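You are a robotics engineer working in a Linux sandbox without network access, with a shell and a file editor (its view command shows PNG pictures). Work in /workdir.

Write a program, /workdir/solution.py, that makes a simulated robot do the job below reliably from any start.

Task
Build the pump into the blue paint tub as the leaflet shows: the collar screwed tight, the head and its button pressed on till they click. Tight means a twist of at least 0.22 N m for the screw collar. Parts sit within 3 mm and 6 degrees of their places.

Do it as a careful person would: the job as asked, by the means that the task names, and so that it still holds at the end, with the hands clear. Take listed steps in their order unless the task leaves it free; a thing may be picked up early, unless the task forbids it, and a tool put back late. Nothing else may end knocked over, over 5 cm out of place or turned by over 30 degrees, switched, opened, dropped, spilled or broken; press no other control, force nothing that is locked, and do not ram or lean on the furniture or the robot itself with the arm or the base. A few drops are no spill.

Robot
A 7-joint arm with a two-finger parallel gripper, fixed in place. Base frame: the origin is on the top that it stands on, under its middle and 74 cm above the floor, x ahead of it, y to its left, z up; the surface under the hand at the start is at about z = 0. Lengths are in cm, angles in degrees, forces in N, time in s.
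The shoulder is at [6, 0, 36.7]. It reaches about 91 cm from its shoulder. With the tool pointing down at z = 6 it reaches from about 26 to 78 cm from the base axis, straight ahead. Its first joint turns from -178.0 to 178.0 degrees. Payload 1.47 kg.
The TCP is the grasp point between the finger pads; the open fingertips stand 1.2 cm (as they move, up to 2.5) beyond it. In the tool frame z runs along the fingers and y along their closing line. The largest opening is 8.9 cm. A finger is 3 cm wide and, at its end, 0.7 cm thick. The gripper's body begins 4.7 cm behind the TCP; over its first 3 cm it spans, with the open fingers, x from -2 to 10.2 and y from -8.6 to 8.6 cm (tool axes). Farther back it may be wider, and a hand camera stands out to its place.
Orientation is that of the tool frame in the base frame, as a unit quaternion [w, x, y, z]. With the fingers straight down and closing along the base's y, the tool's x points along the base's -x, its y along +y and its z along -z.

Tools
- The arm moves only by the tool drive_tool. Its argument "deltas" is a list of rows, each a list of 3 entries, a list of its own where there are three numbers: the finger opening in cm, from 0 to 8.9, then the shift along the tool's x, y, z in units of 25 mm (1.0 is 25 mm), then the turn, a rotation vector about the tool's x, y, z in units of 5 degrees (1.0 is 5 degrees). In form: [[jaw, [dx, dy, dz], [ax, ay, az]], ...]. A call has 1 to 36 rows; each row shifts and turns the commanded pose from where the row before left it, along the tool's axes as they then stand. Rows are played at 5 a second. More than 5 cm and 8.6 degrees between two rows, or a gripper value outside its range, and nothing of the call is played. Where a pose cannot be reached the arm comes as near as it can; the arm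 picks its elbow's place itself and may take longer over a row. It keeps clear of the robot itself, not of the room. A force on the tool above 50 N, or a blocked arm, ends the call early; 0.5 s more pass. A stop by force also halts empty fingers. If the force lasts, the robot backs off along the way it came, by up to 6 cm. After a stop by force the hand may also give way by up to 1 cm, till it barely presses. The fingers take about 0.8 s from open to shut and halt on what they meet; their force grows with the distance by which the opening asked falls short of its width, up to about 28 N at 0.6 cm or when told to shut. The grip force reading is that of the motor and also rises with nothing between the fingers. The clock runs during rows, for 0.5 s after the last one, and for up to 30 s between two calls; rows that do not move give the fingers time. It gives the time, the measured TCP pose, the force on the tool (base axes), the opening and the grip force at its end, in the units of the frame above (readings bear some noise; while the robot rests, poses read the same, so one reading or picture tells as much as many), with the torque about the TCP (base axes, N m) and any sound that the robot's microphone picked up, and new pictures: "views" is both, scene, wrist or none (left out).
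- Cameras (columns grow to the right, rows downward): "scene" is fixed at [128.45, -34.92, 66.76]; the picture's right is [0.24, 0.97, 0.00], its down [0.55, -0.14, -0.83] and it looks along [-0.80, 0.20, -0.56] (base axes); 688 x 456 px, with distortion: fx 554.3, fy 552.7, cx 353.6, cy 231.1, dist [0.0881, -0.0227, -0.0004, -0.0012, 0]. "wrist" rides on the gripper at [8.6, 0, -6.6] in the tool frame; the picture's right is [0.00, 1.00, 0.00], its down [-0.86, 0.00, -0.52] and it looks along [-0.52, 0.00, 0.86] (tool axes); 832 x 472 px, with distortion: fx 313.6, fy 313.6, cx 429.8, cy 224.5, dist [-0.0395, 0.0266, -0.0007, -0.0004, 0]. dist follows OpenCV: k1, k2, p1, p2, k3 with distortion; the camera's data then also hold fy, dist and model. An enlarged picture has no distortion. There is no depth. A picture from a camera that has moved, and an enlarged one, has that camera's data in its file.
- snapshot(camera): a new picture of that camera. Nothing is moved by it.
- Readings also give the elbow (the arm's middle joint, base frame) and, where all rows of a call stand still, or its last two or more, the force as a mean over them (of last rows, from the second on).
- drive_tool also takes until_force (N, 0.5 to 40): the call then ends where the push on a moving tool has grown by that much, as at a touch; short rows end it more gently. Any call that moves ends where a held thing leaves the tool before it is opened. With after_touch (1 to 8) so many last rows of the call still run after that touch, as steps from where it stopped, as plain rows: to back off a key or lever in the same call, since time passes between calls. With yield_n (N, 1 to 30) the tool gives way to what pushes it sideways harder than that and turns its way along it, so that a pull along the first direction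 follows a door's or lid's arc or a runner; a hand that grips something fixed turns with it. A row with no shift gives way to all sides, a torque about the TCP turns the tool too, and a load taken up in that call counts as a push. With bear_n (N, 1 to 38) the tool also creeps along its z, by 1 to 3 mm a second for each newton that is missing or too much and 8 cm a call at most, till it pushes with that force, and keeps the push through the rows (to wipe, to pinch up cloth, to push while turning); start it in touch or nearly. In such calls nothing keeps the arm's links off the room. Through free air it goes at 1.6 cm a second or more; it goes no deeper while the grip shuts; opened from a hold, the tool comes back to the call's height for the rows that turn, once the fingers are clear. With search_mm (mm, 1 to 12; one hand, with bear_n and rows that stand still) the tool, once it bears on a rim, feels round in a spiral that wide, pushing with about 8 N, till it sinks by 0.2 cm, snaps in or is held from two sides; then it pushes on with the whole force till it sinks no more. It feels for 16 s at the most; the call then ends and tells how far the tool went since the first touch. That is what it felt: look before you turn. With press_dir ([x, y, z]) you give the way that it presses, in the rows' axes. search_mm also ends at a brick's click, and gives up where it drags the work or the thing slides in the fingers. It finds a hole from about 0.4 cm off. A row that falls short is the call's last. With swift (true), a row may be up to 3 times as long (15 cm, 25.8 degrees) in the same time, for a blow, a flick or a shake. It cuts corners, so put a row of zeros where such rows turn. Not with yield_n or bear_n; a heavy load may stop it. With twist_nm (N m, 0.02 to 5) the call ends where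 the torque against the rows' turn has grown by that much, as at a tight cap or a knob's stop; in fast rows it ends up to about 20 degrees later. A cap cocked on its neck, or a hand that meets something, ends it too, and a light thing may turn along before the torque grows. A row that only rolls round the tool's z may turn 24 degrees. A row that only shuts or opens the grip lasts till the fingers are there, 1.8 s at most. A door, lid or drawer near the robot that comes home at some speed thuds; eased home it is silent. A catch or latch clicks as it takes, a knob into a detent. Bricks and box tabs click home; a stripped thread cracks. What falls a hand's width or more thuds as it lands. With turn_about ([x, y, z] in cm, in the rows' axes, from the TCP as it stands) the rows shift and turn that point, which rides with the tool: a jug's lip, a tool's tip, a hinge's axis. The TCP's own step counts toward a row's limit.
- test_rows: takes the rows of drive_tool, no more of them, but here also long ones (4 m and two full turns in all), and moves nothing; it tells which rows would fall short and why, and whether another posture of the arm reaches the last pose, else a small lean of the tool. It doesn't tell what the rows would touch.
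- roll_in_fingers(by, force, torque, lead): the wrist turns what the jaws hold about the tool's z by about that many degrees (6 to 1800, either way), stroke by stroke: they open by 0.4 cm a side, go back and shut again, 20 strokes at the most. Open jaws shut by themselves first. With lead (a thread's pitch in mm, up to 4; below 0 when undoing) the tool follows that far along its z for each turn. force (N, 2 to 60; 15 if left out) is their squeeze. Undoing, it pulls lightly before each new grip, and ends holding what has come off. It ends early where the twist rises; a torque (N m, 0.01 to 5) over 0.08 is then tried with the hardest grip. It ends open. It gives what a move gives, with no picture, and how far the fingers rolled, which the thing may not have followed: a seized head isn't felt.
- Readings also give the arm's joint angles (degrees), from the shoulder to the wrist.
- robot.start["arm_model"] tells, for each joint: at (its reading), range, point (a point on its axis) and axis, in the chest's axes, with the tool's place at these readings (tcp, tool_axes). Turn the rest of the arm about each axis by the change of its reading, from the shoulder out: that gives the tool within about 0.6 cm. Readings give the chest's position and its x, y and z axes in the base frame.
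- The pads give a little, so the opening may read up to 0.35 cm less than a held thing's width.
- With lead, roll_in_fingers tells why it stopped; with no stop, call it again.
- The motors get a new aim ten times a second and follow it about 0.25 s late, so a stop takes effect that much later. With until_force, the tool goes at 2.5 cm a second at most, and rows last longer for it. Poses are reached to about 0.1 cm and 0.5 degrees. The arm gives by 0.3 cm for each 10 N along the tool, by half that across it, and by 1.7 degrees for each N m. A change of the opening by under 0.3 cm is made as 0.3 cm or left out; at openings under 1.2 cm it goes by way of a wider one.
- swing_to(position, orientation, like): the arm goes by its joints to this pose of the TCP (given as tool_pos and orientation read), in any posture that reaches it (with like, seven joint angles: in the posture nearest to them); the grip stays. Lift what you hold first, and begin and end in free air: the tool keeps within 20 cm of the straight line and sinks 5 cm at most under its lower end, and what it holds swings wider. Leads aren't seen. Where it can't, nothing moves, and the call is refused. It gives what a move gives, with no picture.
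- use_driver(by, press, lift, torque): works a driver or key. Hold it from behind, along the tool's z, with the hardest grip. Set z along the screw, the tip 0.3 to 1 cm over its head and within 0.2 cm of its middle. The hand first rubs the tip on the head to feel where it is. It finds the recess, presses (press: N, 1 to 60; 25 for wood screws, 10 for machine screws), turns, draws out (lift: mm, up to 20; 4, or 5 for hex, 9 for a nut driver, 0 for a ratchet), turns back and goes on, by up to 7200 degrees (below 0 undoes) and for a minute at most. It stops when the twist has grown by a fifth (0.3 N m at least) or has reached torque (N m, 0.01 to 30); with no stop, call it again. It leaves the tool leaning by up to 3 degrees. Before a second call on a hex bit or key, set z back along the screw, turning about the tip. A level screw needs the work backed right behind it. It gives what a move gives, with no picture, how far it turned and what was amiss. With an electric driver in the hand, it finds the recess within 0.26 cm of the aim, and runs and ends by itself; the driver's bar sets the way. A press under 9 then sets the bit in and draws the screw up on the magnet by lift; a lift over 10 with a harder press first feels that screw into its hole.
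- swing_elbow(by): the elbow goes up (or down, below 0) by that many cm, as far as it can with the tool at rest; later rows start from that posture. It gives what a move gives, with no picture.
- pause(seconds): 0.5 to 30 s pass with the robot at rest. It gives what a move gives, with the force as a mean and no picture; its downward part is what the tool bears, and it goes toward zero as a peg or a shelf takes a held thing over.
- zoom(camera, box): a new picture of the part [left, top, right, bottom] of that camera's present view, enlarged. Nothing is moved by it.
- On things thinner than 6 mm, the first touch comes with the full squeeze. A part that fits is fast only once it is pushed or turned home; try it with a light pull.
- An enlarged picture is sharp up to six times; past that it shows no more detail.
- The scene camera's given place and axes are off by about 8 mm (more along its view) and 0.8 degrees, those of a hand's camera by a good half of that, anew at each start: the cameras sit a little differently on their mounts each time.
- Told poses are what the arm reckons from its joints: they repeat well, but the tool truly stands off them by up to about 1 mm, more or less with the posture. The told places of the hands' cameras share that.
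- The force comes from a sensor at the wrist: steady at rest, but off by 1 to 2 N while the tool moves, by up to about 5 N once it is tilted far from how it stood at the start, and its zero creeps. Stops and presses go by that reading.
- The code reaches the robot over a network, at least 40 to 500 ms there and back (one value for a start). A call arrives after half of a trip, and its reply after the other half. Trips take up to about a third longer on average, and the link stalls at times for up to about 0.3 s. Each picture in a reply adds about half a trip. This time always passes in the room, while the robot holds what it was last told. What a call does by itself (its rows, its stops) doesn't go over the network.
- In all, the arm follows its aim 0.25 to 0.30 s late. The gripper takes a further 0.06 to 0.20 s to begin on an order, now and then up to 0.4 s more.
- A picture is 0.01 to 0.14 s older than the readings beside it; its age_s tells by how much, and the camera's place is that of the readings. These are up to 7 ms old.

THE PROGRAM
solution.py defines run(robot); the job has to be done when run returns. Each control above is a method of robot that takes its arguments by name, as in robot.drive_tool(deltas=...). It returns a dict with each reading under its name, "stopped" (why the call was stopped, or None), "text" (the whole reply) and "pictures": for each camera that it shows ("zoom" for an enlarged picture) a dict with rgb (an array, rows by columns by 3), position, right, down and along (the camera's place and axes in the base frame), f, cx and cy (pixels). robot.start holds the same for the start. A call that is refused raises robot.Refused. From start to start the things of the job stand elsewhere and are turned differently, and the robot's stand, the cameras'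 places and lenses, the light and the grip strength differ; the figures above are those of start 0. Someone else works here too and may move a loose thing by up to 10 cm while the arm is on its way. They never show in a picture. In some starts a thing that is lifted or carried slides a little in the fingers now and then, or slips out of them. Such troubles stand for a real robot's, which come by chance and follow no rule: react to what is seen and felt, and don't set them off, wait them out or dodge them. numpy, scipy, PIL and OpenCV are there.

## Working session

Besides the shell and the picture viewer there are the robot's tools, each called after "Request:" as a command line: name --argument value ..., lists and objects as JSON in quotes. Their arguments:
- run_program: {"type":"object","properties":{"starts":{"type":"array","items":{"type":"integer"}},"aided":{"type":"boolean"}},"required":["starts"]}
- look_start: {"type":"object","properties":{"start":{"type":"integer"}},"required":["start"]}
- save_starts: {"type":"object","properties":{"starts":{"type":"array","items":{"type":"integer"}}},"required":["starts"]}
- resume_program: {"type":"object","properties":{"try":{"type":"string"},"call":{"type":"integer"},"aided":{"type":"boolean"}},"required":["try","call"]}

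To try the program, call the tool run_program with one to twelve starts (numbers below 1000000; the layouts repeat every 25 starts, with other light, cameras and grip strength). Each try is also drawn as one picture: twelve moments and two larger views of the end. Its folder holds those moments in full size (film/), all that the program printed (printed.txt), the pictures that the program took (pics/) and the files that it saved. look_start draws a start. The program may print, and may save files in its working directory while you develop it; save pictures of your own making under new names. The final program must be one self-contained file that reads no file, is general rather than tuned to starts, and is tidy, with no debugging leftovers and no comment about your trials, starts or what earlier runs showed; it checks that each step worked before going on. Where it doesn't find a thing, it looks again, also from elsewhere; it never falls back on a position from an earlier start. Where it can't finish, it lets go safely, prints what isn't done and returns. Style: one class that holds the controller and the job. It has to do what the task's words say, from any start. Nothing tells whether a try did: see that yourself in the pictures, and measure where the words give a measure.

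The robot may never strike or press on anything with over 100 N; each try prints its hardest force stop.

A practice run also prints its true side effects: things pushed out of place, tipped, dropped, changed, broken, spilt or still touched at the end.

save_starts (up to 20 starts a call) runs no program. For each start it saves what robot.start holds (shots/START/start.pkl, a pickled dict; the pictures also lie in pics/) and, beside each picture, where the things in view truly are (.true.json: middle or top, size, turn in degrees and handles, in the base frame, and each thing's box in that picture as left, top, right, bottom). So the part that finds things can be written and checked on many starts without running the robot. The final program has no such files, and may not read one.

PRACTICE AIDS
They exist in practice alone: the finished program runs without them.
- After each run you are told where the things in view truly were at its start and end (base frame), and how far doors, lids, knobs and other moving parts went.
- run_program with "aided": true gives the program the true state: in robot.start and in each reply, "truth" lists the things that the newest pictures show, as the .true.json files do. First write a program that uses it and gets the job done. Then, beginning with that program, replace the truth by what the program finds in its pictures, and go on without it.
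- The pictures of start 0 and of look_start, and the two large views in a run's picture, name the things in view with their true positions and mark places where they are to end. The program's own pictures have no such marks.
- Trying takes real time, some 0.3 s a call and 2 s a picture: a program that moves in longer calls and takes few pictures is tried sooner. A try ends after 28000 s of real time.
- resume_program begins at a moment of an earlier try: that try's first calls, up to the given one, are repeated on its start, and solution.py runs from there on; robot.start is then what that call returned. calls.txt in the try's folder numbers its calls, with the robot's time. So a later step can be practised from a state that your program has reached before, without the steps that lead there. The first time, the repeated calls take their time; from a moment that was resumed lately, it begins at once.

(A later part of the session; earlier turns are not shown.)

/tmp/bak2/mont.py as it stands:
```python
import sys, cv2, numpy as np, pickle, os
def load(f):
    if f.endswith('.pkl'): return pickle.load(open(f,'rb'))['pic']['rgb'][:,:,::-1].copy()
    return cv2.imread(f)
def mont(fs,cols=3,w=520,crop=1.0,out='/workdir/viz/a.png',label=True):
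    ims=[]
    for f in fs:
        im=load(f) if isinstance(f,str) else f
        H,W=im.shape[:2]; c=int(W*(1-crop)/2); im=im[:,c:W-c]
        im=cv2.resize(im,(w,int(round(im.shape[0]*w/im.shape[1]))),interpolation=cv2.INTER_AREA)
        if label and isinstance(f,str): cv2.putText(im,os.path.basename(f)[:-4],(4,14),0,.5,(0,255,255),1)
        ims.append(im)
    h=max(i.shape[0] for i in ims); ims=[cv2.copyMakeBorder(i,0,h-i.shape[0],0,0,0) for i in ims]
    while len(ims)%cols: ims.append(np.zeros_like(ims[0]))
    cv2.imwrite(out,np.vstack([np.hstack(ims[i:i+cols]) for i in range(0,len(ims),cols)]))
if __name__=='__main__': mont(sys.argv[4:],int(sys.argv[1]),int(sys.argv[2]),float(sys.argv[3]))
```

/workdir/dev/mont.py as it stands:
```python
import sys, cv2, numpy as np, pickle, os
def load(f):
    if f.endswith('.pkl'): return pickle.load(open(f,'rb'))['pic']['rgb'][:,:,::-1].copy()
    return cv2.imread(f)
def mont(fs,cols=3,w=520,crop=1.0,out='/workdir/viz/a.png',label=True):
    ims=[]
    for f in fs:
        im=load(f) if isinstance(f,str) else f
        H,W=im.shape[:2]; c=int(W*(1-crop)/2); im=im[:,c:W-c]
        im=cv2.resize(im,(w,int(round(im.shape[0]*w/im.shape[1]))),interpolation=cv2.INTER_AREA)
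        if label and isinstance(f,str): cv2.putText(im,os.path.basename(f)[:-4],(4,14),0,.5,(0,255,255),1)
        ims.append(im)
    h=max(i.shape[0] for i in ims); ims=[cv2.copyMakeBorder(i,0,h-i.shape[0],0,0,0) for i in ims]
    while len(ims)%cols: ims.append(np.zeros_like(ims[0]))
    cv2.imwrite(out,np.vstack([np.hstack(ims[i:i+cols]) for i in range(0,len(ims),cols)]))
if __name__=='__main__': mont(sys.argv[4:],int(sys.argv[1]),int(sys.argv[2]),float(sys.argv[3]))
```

Request:
run_program --starts '[203,204,205,206,207,208,209,210]'

```text
start 203: the program ran to its end; ended at 968 s after 626 calls; force stops 0; side effects: none; picture: runs/075_start203/film.png
truly, at the start (base frame, cm): blue paint tub middle [47.8, 21.1, 7.5], turned -173.0 degrees; pump barrel middle [19.8, 46.3, 1.5], turned 157.0 degrees; valve ball middle [57.7, 36.7, 0.7], turned 91.0 degrees; pump spring middle [71.0, 43.7, 2.0], turned 7.0 degrees; pump piston middle [33.4, 13.9, 4.3], turned 43.0 degrees; guide bush middle [70.4, 14.0, 1.0], turned 1.0 degrees; lock sleeve middle [62.5, 43.9, 1.3], turned -82.0 degrees; screw collar middle [42.8, 36.7, 1.5], turned -1.0 degrees; pump head middle [70.4, 37.0, 5.6], turned 86.0 degrees; blue button middle [51.0, 37.2, 0.9], turned 157.0 degrees; well rack middle [28.0, 31.0, 2.4], turned 0.0 degrees
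truly, at the end (base frame, cm): blue paint tub middle [47.8, 21.1, 7.5], turned 179.0 degrees; lock sleeve middle [47.8, 21.0, 17.9], turned -129.0 degrees; screw collar middle [47.8, 21.1, 15.1], turned 88.0 degrees; pump head middle [47.9, 24.2, 21.3], turned 178.0 degrees; blue button middle [47.8, 21.0, 23.4], turned 158.0 degrees; well rack middle [28.0, 31.0, 2.4], turned 0.0 degrees; leaflet middle [48.0, 57.7, 13.3], turned 0.0 degrees; peg rack middle [66.7, 29.2, 2.7], turned -4.0 degrees
setback: no clear way for the arm
setback: the bush is no longer where it was
The pump is built in.

start 204: the program ran to its end; ended at 754 s after 583 calls; force stops 0; side effects: none; picture: runs/075_start204/film.png
truly, at the start (base frame, cm): blue paint tub middle [42.3, 31.6, 7.5], turned -7.0 degrees; pump barrel middle [29.7, 32.1, 1.5], turned -178.0 degrees; valve ball middle [12.5, 30.1, 0.7], turned 166.0 degrees; pump spring middle [53.2, 21.8, 2.0], turned 41.0 degrees; pump piston middle [29.5, 15.4, 4.3], turned -104.0 degrees; guide bush middle [43.7, 19.8, 1.0], turned -93.0 degrees; lock sleeve middle [76.1, 23.4, 1.3], turned 138.0 degrees; screw collar middle [10.6, 36.0, 1.5], turned -159.0 degrees; pump head middle [70.1, 34.2, 5.6], turned 93.0 degrees; blue button middle [33.0, 43.0, 0.9], turned -143.0 degrees; well rack middle [23.0, 31.0, 2.4], turned 0.0 degrees; leaflet middle [43.0, 57.7, 13.3], turned 0.0 degrees
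truly, at the end (base frame, cm): blue paint tub middle [42.2, 31.6, 7.5], turned -12.0 degrees; lock sleeve middle [42.1, 31.5, 17.9], turned 94.0 degrees; screw collar middle [42.2, 31.6, 15.1], turned -118.0 degrees; pump head middle [41.5, 28.5, 21.3], turned -12.0 degrees; blue button middle [42.1, 31.6, 23.4], turned 172.0 degrees; well rack middle [23.0, 31.0, 2.4], turned 0.0 degrees; leaflet middle [43.0, 57.7, 13.3], turned 0.0 degrees
The pump is built in.

start 205: the program ran to its end; ended at 790 s after 572 calls; force stops 0; side effects: none; picture: runs/075_start205/film.png
truly, at the start (base frame, cm): blue paint tub middle [30.1, 31.4, 7.5], turned -178.0 degrees; pump barrel middle [13.9, 38.8, 1.5], turned 158.0 degrees; valve ball middle [33.4, 43.9, 0.7], turned 0.0 degrees; pump spring middle [41.6, 44.4, 2.0], turned 107.0 degrees; pump piston middle [19.6, 71.5, 4.3], turned -135.0 degrees; guide bush middle [31.2, 7.6, 1.0], turned 80.0 degrees; lock sleeve middle [26.0, -3.5, 1.3], turned 139.0 degrees; screw collar middle [14.0, 62.2, 1.5], turned -62.0 degrees; pump head middle [38.7, 14.7, 5.6], turned 4.0 degrees; blue button middle [37.2, 48.8, 0.9], turned -3.0 degrees; peg rack middle [30.5, 17.4, 2.7], turned -86.0 degrees
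truly, at the end (base frame, cm): blue paint tub middle [30.6, 31.4, 7.5], turned -178.0 degrees; lock sleeve middle [30.6, 31.5, 17.9], turned 94.0 degrees; screw collar middle [30.6, 31.4, 15.1], turned 137.0 degrees; pump head middle [30.5, 34.7, 21.3], turned -179.0 degrees; blue button middle [30.6, 31.5, 23.4], turned -33.0 degrees; peg rack middle [30.5, 17.4, 2.7], turned -86.0 degrees; leaflet middle [56.6, 38.7, 13.3], turned -89.0 degrees; well rack middle [31.0, 57.0, 2.4], turned -90.0 degrees
The pump is built in.

start 206: the program ran to its end; ended at 882 s after 570 calls; force stops 0; side effects: none; picture: runs/075_start206/film.png
truly, at the start (base frame, cm): blue paint tub middle [53.6, 15.9, 7.5], turned 153.0 degrees; pump barrel middle [46.9, 40.1, 1.5], turned 69.0 degrees; valve ball middle [38.7, 3.0, 0.7], turned -45.0 degrees; pump spring middle [57.2, 32.9, 2.0], turned -49.0 degrees; pump piston middle [21.5, 39.8, 4.3], turned -50.0 degrees; guide bush middle [39.7, 31.2, 1.0], turned -39.0 degrees; lock sleeve middle [65.4, 2.7, 1.3], turned 118.0 degrees; screw collar middle [9.8, 24.4, 1.5], turned -160.0 degrees; pump head middle [78.3, 37.5, 5.6], turned 71.0 degrees; blue button middle [35.7, 14.7, 0.9], turned 94.0 degrees; well rack middle [28.0, 31.0, 2.4], turned 0.0 degrees; leaflet middle [44.6, 57.3, 13.3], turned 0.0 degrees
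truly, at the end (base frame, cm): blue paint tub middle [53.5, 15.9, 7.5], turned 144.0 degrees; lock sleeve middle [53.6, 15.9, 17.9], turned 86.0 degrees; screw collar middle [53.5, 15.9, 15.1], turned 62.0 degrees; pump head middle [55.4, 18.4, 21.4], turned 143.0 degrees; blue button middle [53.5, 15.9, 23.4], turned 19.0 degrees; peg rack middle [72.7, 30.9, 2.7], turned -19.0 degrees; well rack middle [28.0, 31.0, 2.4], turned 0.0 degrees; leaflet middle [44.6, 57.3, 13.3], turned 0.0 degrees
The pump is built in.

start 207: the program ran to its end; ended at 881 s after 632 calls; force stops 0; side effects: none; picture: runs/075_start207/film.png
truly, at the start (base frame, cm): blue paint tub middle [41.1, 12.5, 7.5], turned 84.0 degrees; pump barrel middle [35.8, 31.0, 1.5], turned 9.0 degrees; valve ball middle [24.7, 32.1, 0.7], turned 91.0 degrees; pump spring middle [52.6, 16.7, 2.0], turned 103.0 degrees; pump piston middle [8.9, 43.0, 4.3], turned -109.0 degrees; guide bush middle [67.6, 23.6, 1.0], turned 59.0 degrees; lock sleeve middle [71.4, 32.0, 1.3], turned -164.0 degrees; screw collar middle [2.0, 36.1, 1.5], turned 74.0 degrees; pump head middle [61.2, 39.0, 5.6], turned 90.0 degrees; blue button middle [24.9, 20.6, 0.9], turned 88.0 degrees; leaflet middle [41.3, 55.2, 13.3], turned -1.0 degrees; well rack middle [18.0, 31.0, 2.4], turned 0.0 degrees; peg rack middle [58.0, 31.0, 2.7], turned 0.0 degrees
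truly, at the end (base frame, cm): blue paint tub middle [41.0, 12.3, 7.5], turned 76.0 degrees; lock sleeve middle [41.0, 12.2, 17.9], turned 153.0 degrees; screw collar middle [41.0, 12.3, 15.1], turned 107.0 degrees; pump head middle [44.0, 11.5, 21.3], turned 76.0 degrees; blue button middle [41.0, 12.3, 23.4], turned 39.0 degrees
setback: the collar is not between the fingers as it should be
The pump is built in.

start 208: the program ran to its end; ended at 833 s after 599 calls; force stops 0; side effects: none; picture: runs/075_start208/film.png
truly, at the start (base frame, cm): blue paint tub middle [57.1, -16.8, 7.5], turned 38.0 degrees; pump barrel middle [37.3, -5.3, 2.3], turned -10.0 degrees; valve ball middle [27.6, 3.1, 0.7], turned -41.0 degrees; pump spring middle [70.3, -25.2, 2.8], turned 26.0 degrees; pump piston middle [35.0, 16.6, 4.3], turned 88.0 degrees; guide bush middle [73.2, -36.5, 1.0], turned -25.0 degrees; lock sleeve middle [61.1, -5.1, 1.3], turned 73.0 degrees; screw collar middle [40.9, -14.7, 1.5], turned -37.0 degrees; pump head middle [76.2, -23.2, 5.6], turned 47.0 degrees; blue button middle [54.2, -0.6, 0.9], turned 57.0 degrees; well rack middle [41.7, 2.1, 2.4], turned -45.0 degrees
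truly, at the end (base frame, cm): blue paint tub middle [57.2, -16.8, 7.5], turned 35.0 degrees; lock sleeve middle [57.3, -16.8, 17.9], turned -13.0 degrees; screw collar middle [57.2, -16.8, 15.1], turned -166.0 degrees; pump head middle [59.1, -19.4, 21.3], turned 35.0 degrees; blue button middle [57.3, -16.8, 23.4], turned 56.0 degrees; leaflet middle [75.5, 4.7, 13.3], turned -43.0 degrees; peg rack middle [68.3, -26.9, 2.7], turned -44.0 degrees; well rack middle [41.7, 2.1, 2.4], turned -45.0 degrees
The pump is built in.

start 209: the program ran to its end; ended at 776 s after 574 calls; force stops 0; side effects: none; picture: runs/075_start209/film.png
truly, at the start (base frame, cm): blue paint tub middle [41.6, 36.3, 7.5], turned 148.0 degrees; pump barrel middle [39.0, 14.1, 1.5], turned 176.0 degrees; valve ball middle [39.9, 22.4, 0.7], turned 171.0 degrees; pump spring middle [56.4, 31.3, 2.0], turned -19.0 degrees; pump piston middle [12.2, 45.4, 4.3], turned 16.0 degrees; guide bush middle [75.1, 31.0, 1.0], turned -169.0 degrees; lock sleeve middle [85.6, 14.7, 1.3], turned -59.0 degrees; screw collar middle [31.3, 17.6, 1.5], turned -92.0 degrees; pump head middle [67.3, 39.3, 5.6], turned 94.0 degrees; blue button middle [7.9, 40.2, 0.9], turned 50.0 degrees; peg rack middle [64.6, 31.1, 2.7], turned 3.0 degrees; leaflet middle [43.0, 57.7, 13.3], turned 0.0 degrees; well rack middle [23.0, 31.0, 2.4], turned 0.0 degrees
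truly, at the end (base frame, cm): blue paint tub middle [41.6, 36.2, 7.5], turned 146.0 degrees; lock sleeve middle [41.7, 36.3, 17.9], turned -103.0 degrees; screw collar middle [41.6, 36.2, 15.1], turned 17.0 degrees; pump head middle [43.4, 38.9, 21.3], turned 145.0 degrees; blue button middle [41.6, 36.3, 23.4], turned -70.0 degrees; leaflet middle [43.0, 57.7, 13.3], turned 0.0 degrees; well rack middle [23.0, 31.0, 2.4], turned 0.0 degrees
The pump is built in.

start 210: the program ran to its end; ended at 883 s after 558 calls; force stops 0; side effects: none; picture: runs/075_start210/film.png
truly, at the start (base frame, cm): blue paint tub middle [54.3, -12.0, 7.5], turned -45.0 degrees; pump barrel middle [26.8, -9.9, 1.8], turned 142.0 degrees; valve ball middle [29.3, 5.8, 0.7], turned -9.0 degrees; pump spring middle [76.1, -17.6, 2.0], turned -104.0 degrees; pump piston middle [40.0, -17.4, 4.3], turned -93.0 degrees; guide bush middle [71.1, -29.8, 1.0], turned 74.0 degrees; lock sleeve middle [50.7, -36.0, 1.3], turned -136.0 degrees; screw collar middle [40.9, -6.9, 1.5], turned -45.0 degrees; pump head middle [69.6, -21.7, 5.6], turned 47.0 degrees; blue button middle [17.9, -9.1, 0.9], turned -76.0 degrees; leaflet middle [60.5, 9.2, 13.3], turned -45.0 degrees; well rack middle [34.6, 2.1, 2.4], turned -45.0 degrees
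truly, at the end (base frame, cm): blue paint tub middle [54.2, -11.9, 7.5], turned -54.0 degrees; lock sleeve middle [54.2, -11.9, 17.9], turned 134.0 degrees; screw collar middle [54.2, -11.9, 15.1], turned -3.0 degrees; pump head middle [51.7, -13.8, 21.3], turned -55.0 degrees; blue button middle [54.3, -12.0, 23.4], turned -151.0 degrees; leaflet middle [60.5, 9.2, 13.3], turned -45.0 degrees; well rack middle [34.6, 2.1, 2.4], turned -45.0 degrees; peg rack middle [61.8, -25.3, 2.7], turned -43.0 degrees
The pump is built in.
```

Request:
run_program --starts '[211,212,213,214,215]'

```text
start 211: the program ran to its end; ended at 980 s after 644 calls; force stops 0; side effects: none; picture: runs/076_start211/film.png
truly, at the start (base frame, cm): blue paint tub middle [62.2, -8.8, 7.5], turned 44.0 degrees; pump barrel middle [28.0, 6.3, 1.5], turned -27.0 degrees; valve ball middle [47.0, 27.7, 0.7], turned 27.0 degrees; pump spring middle [56.8, -23.6, 2.0], turned -52.0 degrees; pump piston middle [32.4, -13.6, 4.3], turned -92.0 degrees; guide bush middle [72.7, -40.2, 1.0], turned -64.0 degrees; lock sleeve middle [47.5, -9.9, 1.3], turned -15.0 degrees; screw collar middle [45.5, 1.5, 1.5], turned 54.0 degrees; pump head middle [76.3, -25.2, 5.6], turned 34.0 degrees; blue button middle [42.1, 21.7, 0.9], turned -35.0 degrees; well rack middle [38.2, 5.7, 2.4], turned -45.0 degrees; peg rack middle [67.8, -27.0, 2.7], turned -56.0 degrees; leaflet middle [70.1, 10.9, 13.3], turned -45.0 degrees
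truly, at the end (base frame, cm): blue paint tub middle [61.9, -8.8, 7.5], turned 38.0 degrees; lock sleeve middle [61.8, -8.7, 17.9], turned -61.0 degrees; screw collar middle [61.9, -8.8, 15.1], turned 133.0 degrees; pump head middle [63.7, -11.2, 21.4], turned 38.0 degrees; blue button middle [61.7, -8.7, 23.4], turned 8.0 degrees; leaflet middle [70.1, 10.9, 13.3], turned -45.0 degrees; peg rack middle [67.8, -27.0, 2.7], turned -56.0 degrees; well rack middle [38.2, 5.7, 2.4], turned -45.0 degrees
setback: the spring is not between the fingers as it should be
The pump is built in.

start 212: the program ran to its end; ended at 935 s after 633 calls; force stops 0; side effects: none; picture: runs/076_start212/film.png
truly, at the start (base frame, cm): blue paint tub middle [57.8, -6.6, 7.5], turned 137.0 degrees; pump barrel middle [36.4, -8.9, 1.5], turned -21.0 degrees; valve ball middle [27.0, 4.5, 0.7], turned 54.0 degrees; pump spring middle [40.5, -34.3, 2.0], turned -152.0 degrees; pump piston middle [46.1, 0.5, 4.3], turned -133.0 degrees; guide bush middle [78.9, -28.0, 1.0], turned 165.0 degrees; lock sleeve middle [82.4, -21.4, 1.3], turned -22.0 degrees; screw collar middle [45.2, -16.4, 1.5], turned -127.0 degrees; pump head middle [73.4, -15.7, 5.6], turned 49.0 degrees; blue button middle [24.3, -4.9, 0.9], turned 30.0 degrees; well rack middle [38.2, 5.7, 2.4], turned -45.0 degrees
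truly, at the end (base frame, cm): blue paint tub middle [57.8, -6.7, 7.5], turned 132.0 degrees; lock sleeve middle [57.6, -6.7, 17.9], turned -98.0 degrees; screw collar middle [57.8, -6.7, 15.1], turned -6.0 degrees; pump head middle [60.0, -4.6, 21.3], turned 131.0 degrees; blue button middle [57.7, -6.7, 23.4], turned 134.0 degrees; leaflet middle [78.4, 2.6, 13.3], turned -45.0 degrees; well rack middle [38.2, 5.7, 2.4], turned -45.0 degrees; peg rack middle [65.8, -19.7, 2.7], turned -41.0 degrees
setback: the bush is not between the fingers as it should be
The pump is built in.

start 213: the program ran to its end; ended at 759 s after 570 calls; force stops 0; side effects: none; picture: runs/076_start213/film.png
truly, at the start (base frame, cm): blue paint tub middle [44.8, 18.5, 7.5], turned -7.0 degrees; pump barrel middle [57.5, 24.3, 1.5], turned -178.0 degrees; valve ball middle [57.9, 8.0, 0.7], turned 94.0 degrees; pump spring middle [49.9, -1.5, 2.0], turned 83.0 degrees; pump piston middle [31.1, 19.2, 5.1], turned 98.0 degrees; guide bush middle [53.0, -9.9, 1.0], turned 10.0 degrees; lock sleeve middle [75.2, -0.3, 1.3], turned -23.0 degrees; screw collar middle [26.7, 26.8, 1.5], turned 152.0 degrees; pump head middle [72.5, 25.9, 5.6], turned 85.0 degrees; blue button middle [17.8, 11.9, 0.9], turned 73.0 degrees; well rack middle [28.8, 10.0, 2.4], turned 1.0 degrees
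truly, at the end (base frame, cm): blue paint tub middle [44.8, 18.5, 7.5], turned -11.0 degrees; lock sleeve middle [44.7, 18.6, 17.9], turned -51.0 degrees; screw collar middle [44.8, 18.5, 15.1], turned -116.0 degrees; pump head middle [44.1, 15.5, 21.4], turned -11.0 degrees; blue button middle [44.7, 18.6, 23.4], turned 44.0 degrees; well rack middle [28.8, 10.0, 2.4], turned 1.0 degrees; leaflet middle [48.0, 42.7, 13.3], turned 0.0 degrees
The pump is built in.

start 214: the program ran to its end; ended at 845 s after 572 calls; force stops 0; side effects: none; picture: runs/076_start214/film.png
truly, at the start (base frame, cm): blue paint tub middle [37.8, 16.4, 7.5], turned 61.0 degrees; pump barrel middle [55.0, 25.1, 1.5], turned -149.0 degrees; valve ball middle [30.3, 30.3, 0.7], turned 177.0 degrees; pump spring middle [73.3, 17.5, 2.0], turned 169.0 degrees; pump piston middle [50.4, 11.3, 4.3], turned 90.0 degrees; guide bush middle [44.7, 32.9, 1.0], turned 26.0 degrees; lock sleeve middle [43.3, 2.7, 1.3], turned -13.0 degrees; screw collar middle [13.1, 31.8, 1.5], turned -58.0 degrees; pump head middle [69.6, 26.7, 5.6], turned 85.0 degrees; blue button middle [38.8, 30.6, 0.9], turned 18.0 degrees; leaflet middle [43.0, 47.7, 13.3], turned 0.0 degrees; peg rack middle [65.8, 19.0, 2.7], turned -5.0 degrees
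truly, at the end (base frame, cm): blue paint tub middle [37.7, 16.4, 7.5], turned 56.0 degrees; lock sleeve middle [37.6, 16.4, 17.9], turned -28.0 degrees; screw collar middle [37.7, 16.4, 15.1], turned -14.0 degrees; pump head middle [40.3, 14.7, 21.3], turned 57.0 degrees; blue button middle [37.7, 16.4, 23.4], turned -41.0 degrees; well rack middle [23.0, 21.0, 2.4], turned 0.0 degrees; leaflet middle [43.0, 47.7, 13.3], turned 0.0 degrees
The pump is built in.

start 215: the program ran to its end; ended at 822 s after 587 calls; force stops 0; side effects: none; picture: runs/076_start215/film.png
truly, at the start (base frame, cm): blue paint tub middle [50.3, -15.6, 7.5], turned -52.0 degrees; pump barrel middle [34.6, -7.0, 1.7], turned -134.0 degrees; valve ball middle [40.9, 2.7, 1.5], turned -168.0 degrees; pump spring middle [41.2, -5.0, 2.0], turned 54.0 degrees; pump piston middle [26.3, 9.0, 4.3], turned -161.0 degrees; guide bush middle [62.0, -10.3, 1.0], turned -165.0 degrees; lock sleeve middle [67.4, -33.6, 1.3], turned -45.0 degrees; screw collar middle [50.2, 4.1, 1.5], turned 31.0 degrees; pump head middle [74.4, -20.8, 5.6], turned 48.0 degrees; blue button middle [34.3, 13.4, 0.9], turned -43.0 degrees
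truly, at the end (base frame, cm): blue paint tub middle [50.3, -15.6, 7.5], turned -59.0 degrees; lock sleeve middle [50.4, -15.5, 17.9], turned -107.0 degrees; screw collar middle [50.3, -15.6, 15.1], turned 91.0 degrees; pump head middle [47.7, -17.2, 21.3], turned -58.0 degrees; blue button middle [50.4, -15.5, 23.4], turned -167.0 degrees; well rack middle [37.6, 4.3, 2.4], turned -48.0 degrees; peg rack middle [66.7, -24.6, 2.7], turned -42.0 degrees
The pump is built in.
```

Request:
run_program --starts '[216,217,218,219,220]'

```text
start 216: the program ran to its end; ended at 931 s after 593 calls; force stops 0; side effects: none; picture: runs/077_start216/film.png
truly, at the start (base frame, cm): blue paint tub middle [48.0, 30.9, 7.5], turned -152.0 degrees; pump barrel middle [2.0, 34.1, 1.5], turned -67.0 degrees; valve ball middle [34.7, 14.1, 0.7], turned -78.0 degrees; pump spring middle [50.3, 10.3, 2.0], turned 99.0 degrees; pump piston middle [21.8, 22.5, 5.1], turned 135.0 degrees; guide bush middle [73.6, 22.4, 1.0], turned 93.0 degrees; lock sleeve middle [65.9, 11.5, 1.3], turned -179.0 degrees; screw collar middle [42.6, 12.4, 1.5], turned -96.0 degrees; pump head middle [66.2, 34.0, 5.6], turned 90.0 degrees; blue button middle [7.2, 27.7, 0.9], turned 45.0 degrees
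truly, at the end (base frame, cm): blue paint tub middle [47.9, 30.8, 7.5], turned -159.0 degrees; lock sleeve middle [47.9, 30.9, 17.9], turned -131.0 degrees; screw collar middle [47.9, 30.8, 15.1], turned 174.0 degrees; pump head middle [46.8, 33.9, 21.3], turned -160.0 degrees; blue button middle [47.9, 30.9, 23.4], turned -105.0 degrees; leaflet middle [42.7, 52.5, 13.3], turned 0.0 degrees; well rack middle [24.7, 26.1, 2.4], turned 3.0 degrees; peg rack middle [63.1, 25.8, 2.7], turned 0.0 degrees
The pump is built in.

start 217: the program ran to its end; ended at 817 s after 598 calls; force stops 0; side effects: none; picture: runs/077_start217/film.png
truly, at the start (base frame, cm): blue paint tub middle [44.8, 8.4, 7.5], turned -89.0 degrees; pump barrel middle [23.5, 11.1, 1.5], turned -93.0 degrees; valve ball middle [38.8, 37.0, 0.7], turned 2.0 degrees; pump spring middle [53.8, 29.5, 2.0], turned 174.0 degrees; pump piston middle [24.5, 23.3, 5.1], turned 78.0 degrees; guide bush middle [45.7, 28.6, 1.0], turned 106.0 degrees; lock sleeve middle [41.9, 21.4, 1.3], turned -24.0 degrees; screw collar middle [13.9, 41.2, 1.5], turned 133.0 degrees; pump head middle [71.2, 34.4, 5.6], turned 102.0 degrees; blue button middle [32.0, 26.1, 0.9], turned -157.0 degrees
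truly, at the end (base frame, cm): blue paint tub middle [44.6, 8.5, 7.5], turned -94.0 degrees; lock sleeve middle [44.7, 8.5, 17.9], turned -96.0 degrees; screw collar middle [44.6, 8.5, 15.1], turned -149.0 degrees; pump head middle [41.5, 8.7, 21.3], turned -93.0 degrees; blue button middle [44.7, 8.5, 23.4], turned 143.0 degrees
The pump is built in.

start 218: the program ran to its end; ended at 911 s after 619 calls; force stops 0; side effects: none; picture: runs/077_start218/film.png
truly, at the start (base frame, cm): blue paint tub middle [41.8, 29.7, 7.5], turned -5.0 degrees; pump barrel middle [30.9, 42.9, 1.5], turned 62.0 degrees; valve ball middle [5.6, 30.1, 0.7], turned 174.0 degrees; pump spring middle [55.0, 20.6, 2.0], turned -86.0 degrees; pump piston middle [13.3, 51.2, 4.3], turned 79.0 degrees; guide bush middle [55.4, 32.5, 1.0], turned -163.0 degrees; lock sleeve middle [78.3, 14.5, 1.3], turned 145.0 degrees; screw collar middle [43.6, 7.6, 1.5], turned 159.0 degrees; pump head middle [67.3, 41.3, 5.6], turned 111.0 degrees; blue button middle [37.2, 17.7, 0.9], turned -54.0 degrees; well rack middle [23.0, 31.0, 2.4], turned 0.0 degrees; leaflet middle [43.0, 57.7, 13.3], turned 0.0 degrees
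truly, at the end (base frame, cm): blue paint tub middle [41.8, 29.7, 7.5], turned -8.0 degrees; lock sleeve middle [41.7, 29.7, 17.9], turned 100.0 degrees; screw collar middle [41.8, 29.7, 15.1], turned -75.0 degrees; pump head middle [41.3, 26.6, 21.3], turned -7.0 degrees; blue button middle [41.6, 29.7, 23.4], turned 156.0 degrees; well rack middle [23.0, 31.0, 2.4], turned 0.0 degrees
setback: no clear way for the arm
The pump is built in.

start 219: the program ran to its end; ended at 946 s after 594 calls; force stops 0; side effects: none; picture: runs/077_start219/film.png
truly, at the start (base frame, cm): blue paint tub middle [44.1, 20.7, 7.5], turned 148.0 degrees; pump barrel middle [43.3, -3.1, 1.5], turned -177.0 degrees; valve ball middle [19.7, 28.7, 0.7], turned -36.0 degrees; pump spring middle [73.5, 39.0, 2.0], turned -143.0 degrees; pump piston middle [59.5, 23.2, 4.3], turned 91.0 degrees; guide bush middle [75.4, 16.4, 1.0], turned 10.0 degrees; lock sleeve middle [58.5, 18.9, 1.3], turned -26.0 degrees; screw collar middle [17.4, 16.0, 1.5], turned 140.0 degrees; pump head middle [70.3, 24.5, 5.6], turned 90.0 degrees; blue button middle [9.2, 27.0, 0.9], turned -61.0 degrees; leaflet middle [48.0, 42.7, 13.3], turned 0.0 degrees; well rack middle [28.0, 16.0, 2.4], turned 0.0 degrees
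truly, at the end (base frame, cm): blue paint tub middle [43.9, 20.5, 7.5], turned 141.0 degrees; lock sleeve middle [43.9, 20.5, 17.9], turned -69.0 degrees; screw collar middle [43.9, 20.5, 15.1], turned 80.0 degrees; pump head middle [45.9, 23.0, 21.3], turned 140.0 degrees; blue button middle [43.8, 20.5, 23.4], turned 165.0 degrees; leaflet middle [48.0, 42.7, 13.3], turned 0.0 degrees; well rack middle [28.0, 16.0, 2.4], turned 0.0 degrees
The pump is built in.

start 220: the program ran to its end; ended at 949 s after 636 calls; force stops 0; side effects: none; picture: runs/077_start220/film.png
truly, at the start (base frame, cm): blue paint tub middle [50.0, 7.3, 7.5], turned -145.0 degrees; pump barrel middle [68.2, 14.1, 1.5], turned 61.0 degrees; valve ball middle [57.8, 35.4, 0.7], turned 176.0 degrees; pump spring middle [58.7, -4.0, 2.0], turned 31.0 degrees; pump piston middle [55.7, 20.1, 4.3], turned -11.0 degrees; guide bush middle [43.2, 19.3, 1.0], turned 159.0 degrees; lock sleeve middle [31.5, -14.2, 1.3], turned -24.0 degrees; screw collar middle [49.6, 37.0, 1.5], turned 40.0 degrees; pump head middle [45.0, -15.7, 5.6], turned -43.0 degrees; blue button middle [84.8, 22.1, 0.9], turned 72.0 degrees; peg rack middle [41.4, -7.9, 2.7], turned -133.0 degrees
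truly, at the end (base frame, cm): blue paint tub middle [50.1, 7.4, 7.5], turned -151.0 degrees; lock sleeve middle [50.1, 7.5, 17.9], turned 82.0 degrees; screw collar middle [50.1, 7.4, 15.1], turned -124.0 degrees; pump head middle [48.7, 10.2, 21.4], turned -152.0 degrees; blue button middle [50.1, 7.4, 23.4], turned 110.0 degrees; peg rack middle [41.5, -7.9, 2.7], turned -133.0 degrees; leaflet middle [74.0, -7.5, 13.3], turned -135.0 degrees
setback: the button is not between the fingers as it should be
The pump is built in.
```

```bash
cd /workdir && m(){ out=$1; shift; f=""; for d in "$@"; do f="$f $(ls $d/film/00_*) $(ls $d/film/11_*)"; done; python dev/mont.py 6 320 .95 $f && cp viz/a.png viz/$out.png; }; m c1 runs/074_* runs/075_start20[3-6]; m c2 runs/075_start20[7-9] runs/075_start210 runs/076_* runs/077_*; grep -l "no clear way" runs/*/printed.txt | tr '\n' ' '; echo; for r in 075_start203 077_start218; do echo == $r; cat runs/$r/printed.txt; python - <<E
L=[l.split() for l in open('/workdir/runs/$r/calls.txt')]
print([(a[0],a[1],a[3],'->',b[3],round(float(b[1])-float(a[1]),1)) for a,b in zip(L,L[1:]) if float(b[1])-float(a[1])>7 and b[3] not in('roll_in_fingers',)])
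E
done
```

```text
runs/016_start0/printed.txt runs/016_start10/printed.txt runs/016_start5/printed.txt runs/017_start28/printed.txt runs/021_start29/printed.txt runs/021_start36/printed.txt runs/075_start203/printed.txt runs/077_start218/printed.txt 
== 075_start203
setback: no clear way for the arm
setback: the bush is no longer where it was
The pump is built in.
[('35', '55.1', 'zoom', '->', 'zoom', 30.4)]
== 077_start218
setback: no clear way for the arm
The pump is built in.
[('42', '61.1', 'zoom', '->', 'zoom', 30.3)]
```

View /workdir/viz/c1.png

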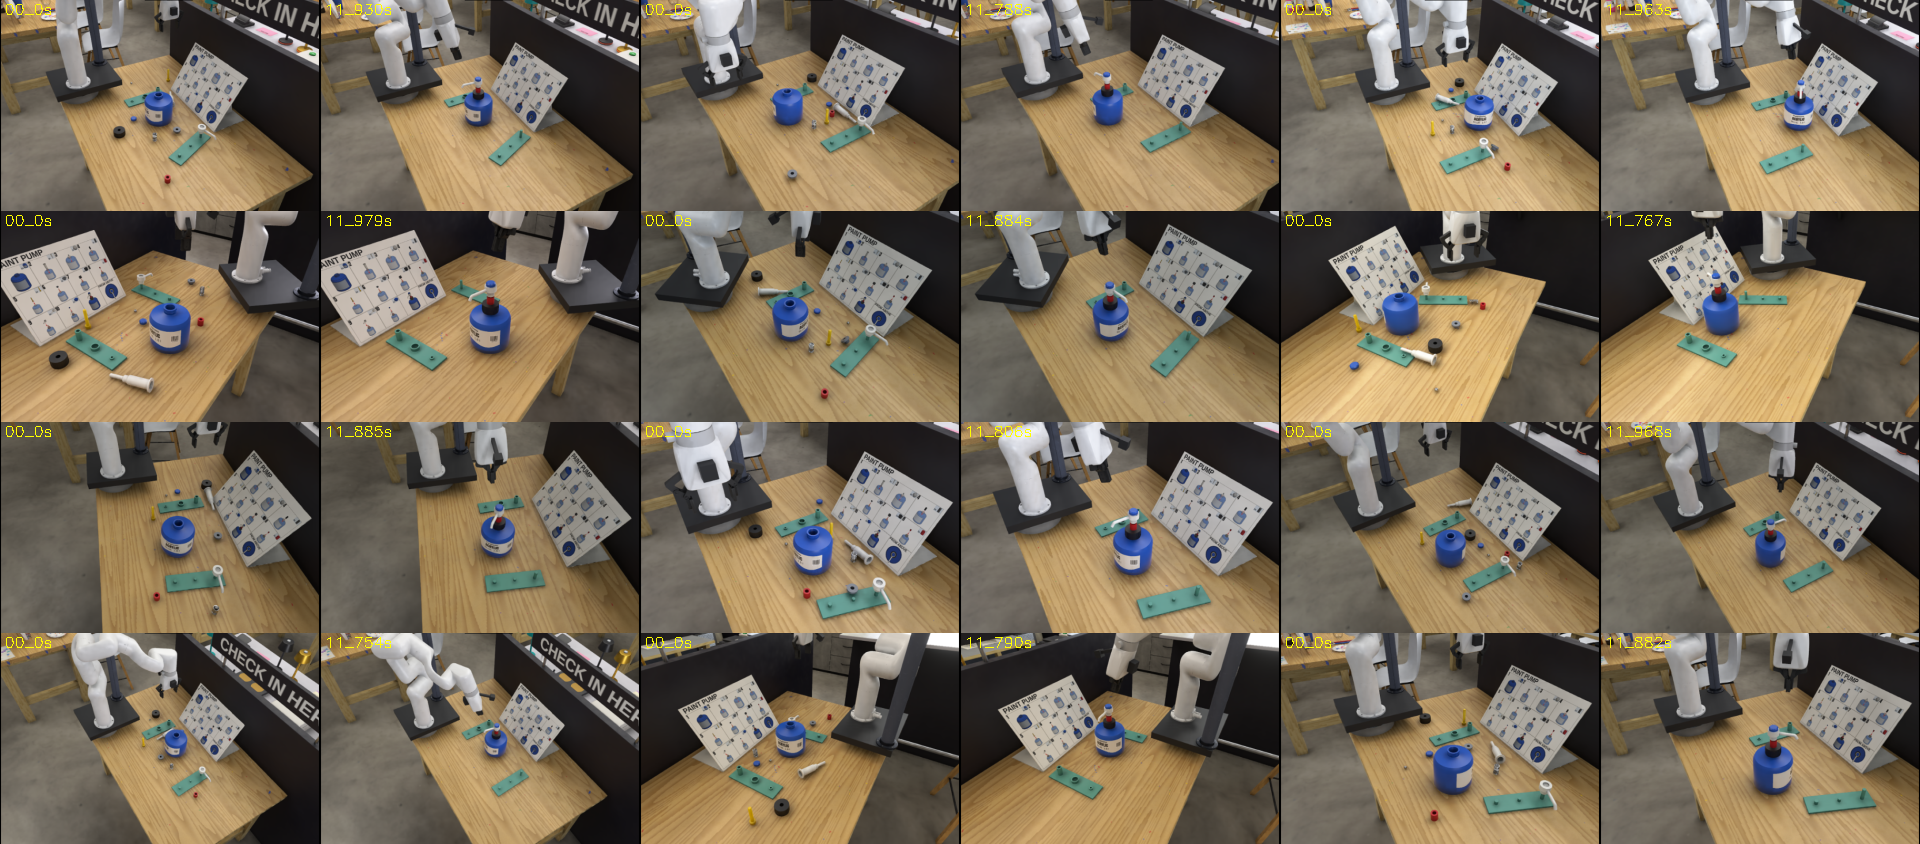

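View /workdir/viz/c2.png

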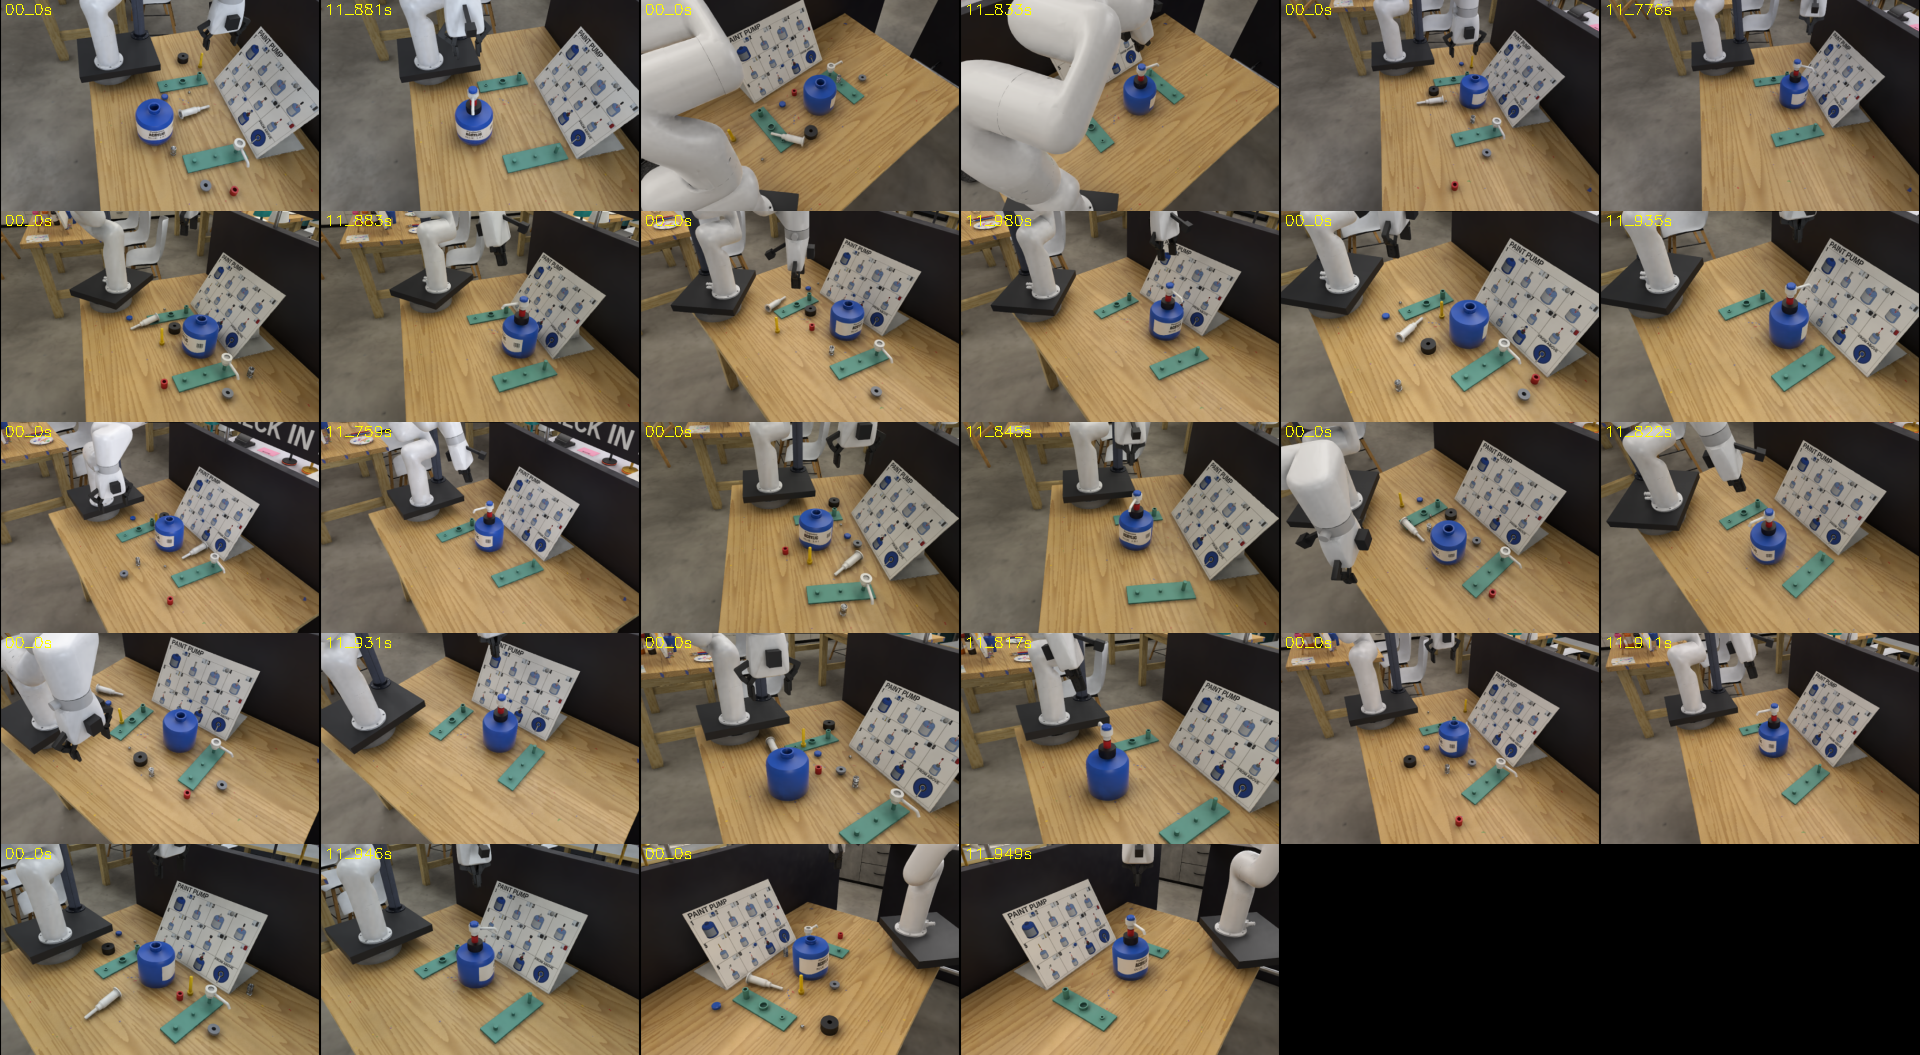

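```bash
cd /workdir && cmp solution.py dev/final_v12.py && echo "identical to tested version" && python -m py_compile solution.py && echo compiles && wc -l solution.py && echo "--- imports / defs" && grep -nE "^(import|from|class|def) " solution.py && echo "--- file access, truth, debugging or trial talk" && grep -nEi "\bopen\(|pickle|imread|imwrite|np\.(load|save)|\.save\(|truth|aided|debug|TODO|trial|start [0-9]+|earlier run|seed" solution.py; echo "--- prints"; grep -n "print(" solution.py
```

```text
identical to tested version
compiles
1984 solution.py
--- imports / defs
6:import contextlib
7:import functools
8:import itertools
10:import cv2
11:import numpy as np
12:from scipy.optimize import least_squares
13:from scipy.spatial.transform import Rotation
18:def unit(v):
22:def pose(shift=(0, 0, 0), turn=(0, 0, 0)):
31:def spin(angle):
35:def raised(frame, height, way=UP):
39:def moved(frame, points):
44:def turn_between(first, second):
50:def heading(vector):
54:def lean_of(frame):
59:def wrapped(angle):
63:def level(angle):
67:def grid(*values):
72:def hand_frame(yaw, tilt, place=(0, 0, 0)):
77:def fingertip(opening):
82:def lathe(profile, frame=None, smooth=()):
92:def rod(radius, length, frame):
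96:def prism(section, half):
103:def slab(half, y_from, y_to, z_from, z_to):
107:def tube(outer, inner, length, y):
205:class Setback(Exception):
209:class PumpBuilder:
1982:def run(robot):
--- file access, truth, debugging or trial talk
247:    def postures(self, frames, seed=None):
251:        if seed is None:
254:            seed = np.c_[swivel, np.tile([20, 0, 100, 0, 60], (len(frames), 1)), roll]
255:        angles = np.broadcast_to(seed, (len(frames), 7)).astype(float)
785:                def trial(yaw, rest=rest, pixel=(column, row)):
788:                    found.append(trial(0.0)[:2])
790:                coarse = sorted(map(trial, np.arange(0, 360, 20.0)), key=lambda each: -each[0])
794:                        trials = [trial(best[2] + k * step, rest, pixel) for k in (-1, 0, 1)]
795:                        best = max(trials, key=lambda each: each[0])
1321:        shape, camera, trials = SHAPES["tub"], views[0]["camera"], []
1328:            trials.append((np.mean(supports) - abs(depth) / 200, min(supports), tub, self.mounts[camera]))
1329:        _, shown, self.things["tub"], self.mounts[camera] = max(trials, key=lambda trial: trial[0])
1659:        trials = [(0.0, fast, 0, 0), (0.05, sunk, 1.0, 0), (0.05, sunk, 2.2, 0), (0.15, free, 0, 0)]
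1660:        trials += [(0.15, free, slack, swing) for slack in (1.0, 2.2) for swing in (0, 10, -10, 22, -22)]
1661:        for handicap, play, slack, swing in trials:
--- prints
1959:                print(f"setback: {setback}")
1984:    print("Not done: " + "; ".join(undone) if undone else "The pump is built in.")
```

```bash
cd /workdir && ls -t | head -20; ls -dt */ | head; for d in $(ls -d tries runs 2>/dev/null); do ls -t $d | head -30; done
```

```text
__pycache__
viz
runs
solution.py
dev
shots
pics
start0
__pycache__/
viz/
runs/
dev/
shots/
pics/
start0/
077_start219
077_start216
077_start220
077_start218
077_start217
076_start211
076_start212
076_start215
076_start214
076_start213
075_start203
075_start207
075_start206
075_start208
075_start210
075_start204
075_start209
075_start205
074_start198
074_start197
074_start201
074_start199
074_start118
074_start202
074_start200
074_start196
073_start131
073_start118
073_start165
073_start189
```

```bash
cd /workdir/runs && for d in 074_* 075_* 076_* 077_*; do echo "$d: $(tr '\n' '|' < $d/printed.txt | cut -c1-400)"; done
```

```text
074_start118: The pump is built in.|
074_start196: The pump is built in.|
074_start197: setback: the arm was stopped on its way (the held thing left the tool; the commanded pose is now the measured one)|The pump is built in.|
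074_start198: setback: the spring is no longer where it was|The pump is built in.|
074_start199: The pump is built in.|
074_start200: The pump is built in.|
074_start201: setback: the piston stuck on its way down|The pump is built in.|
074_start202: setback: the spring is not between the fingers as it should be|The pump is built in.|
075_start203: setback: no clear way for the arm|setback: the bush is no longer where it was|The pump is built in.|
075_start204: The pump is built in.|
075_start205: The pump is built in.|
075_start206: The pump is built in.|
075_start207: setback: the collar is not between the fingers as it should be|The pump is built in.|
075_start208: The pump is built in.|
075_start209: The pump is built in.|
075_start210: The pump is built in.|
076_start211: setback: the spring is not between the fingers as it should be|The pump is built in.|
076_start212: setback: the bush is not between the fingers as it should be|The pump is built in.|
076_start213: The pump is built in.|
076_start214: The pump is built in.|
076_start215: The pump is built in.|
077_start216: The pump is built in.|
077_start217: The pump is built in.|
077_start218: setback: no clear way for the arm|The pump is built in.|
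077_start219: The pump is built in.|
077_start220: setback: the button is not between the fingers as it should be|The pump is built in.|
```

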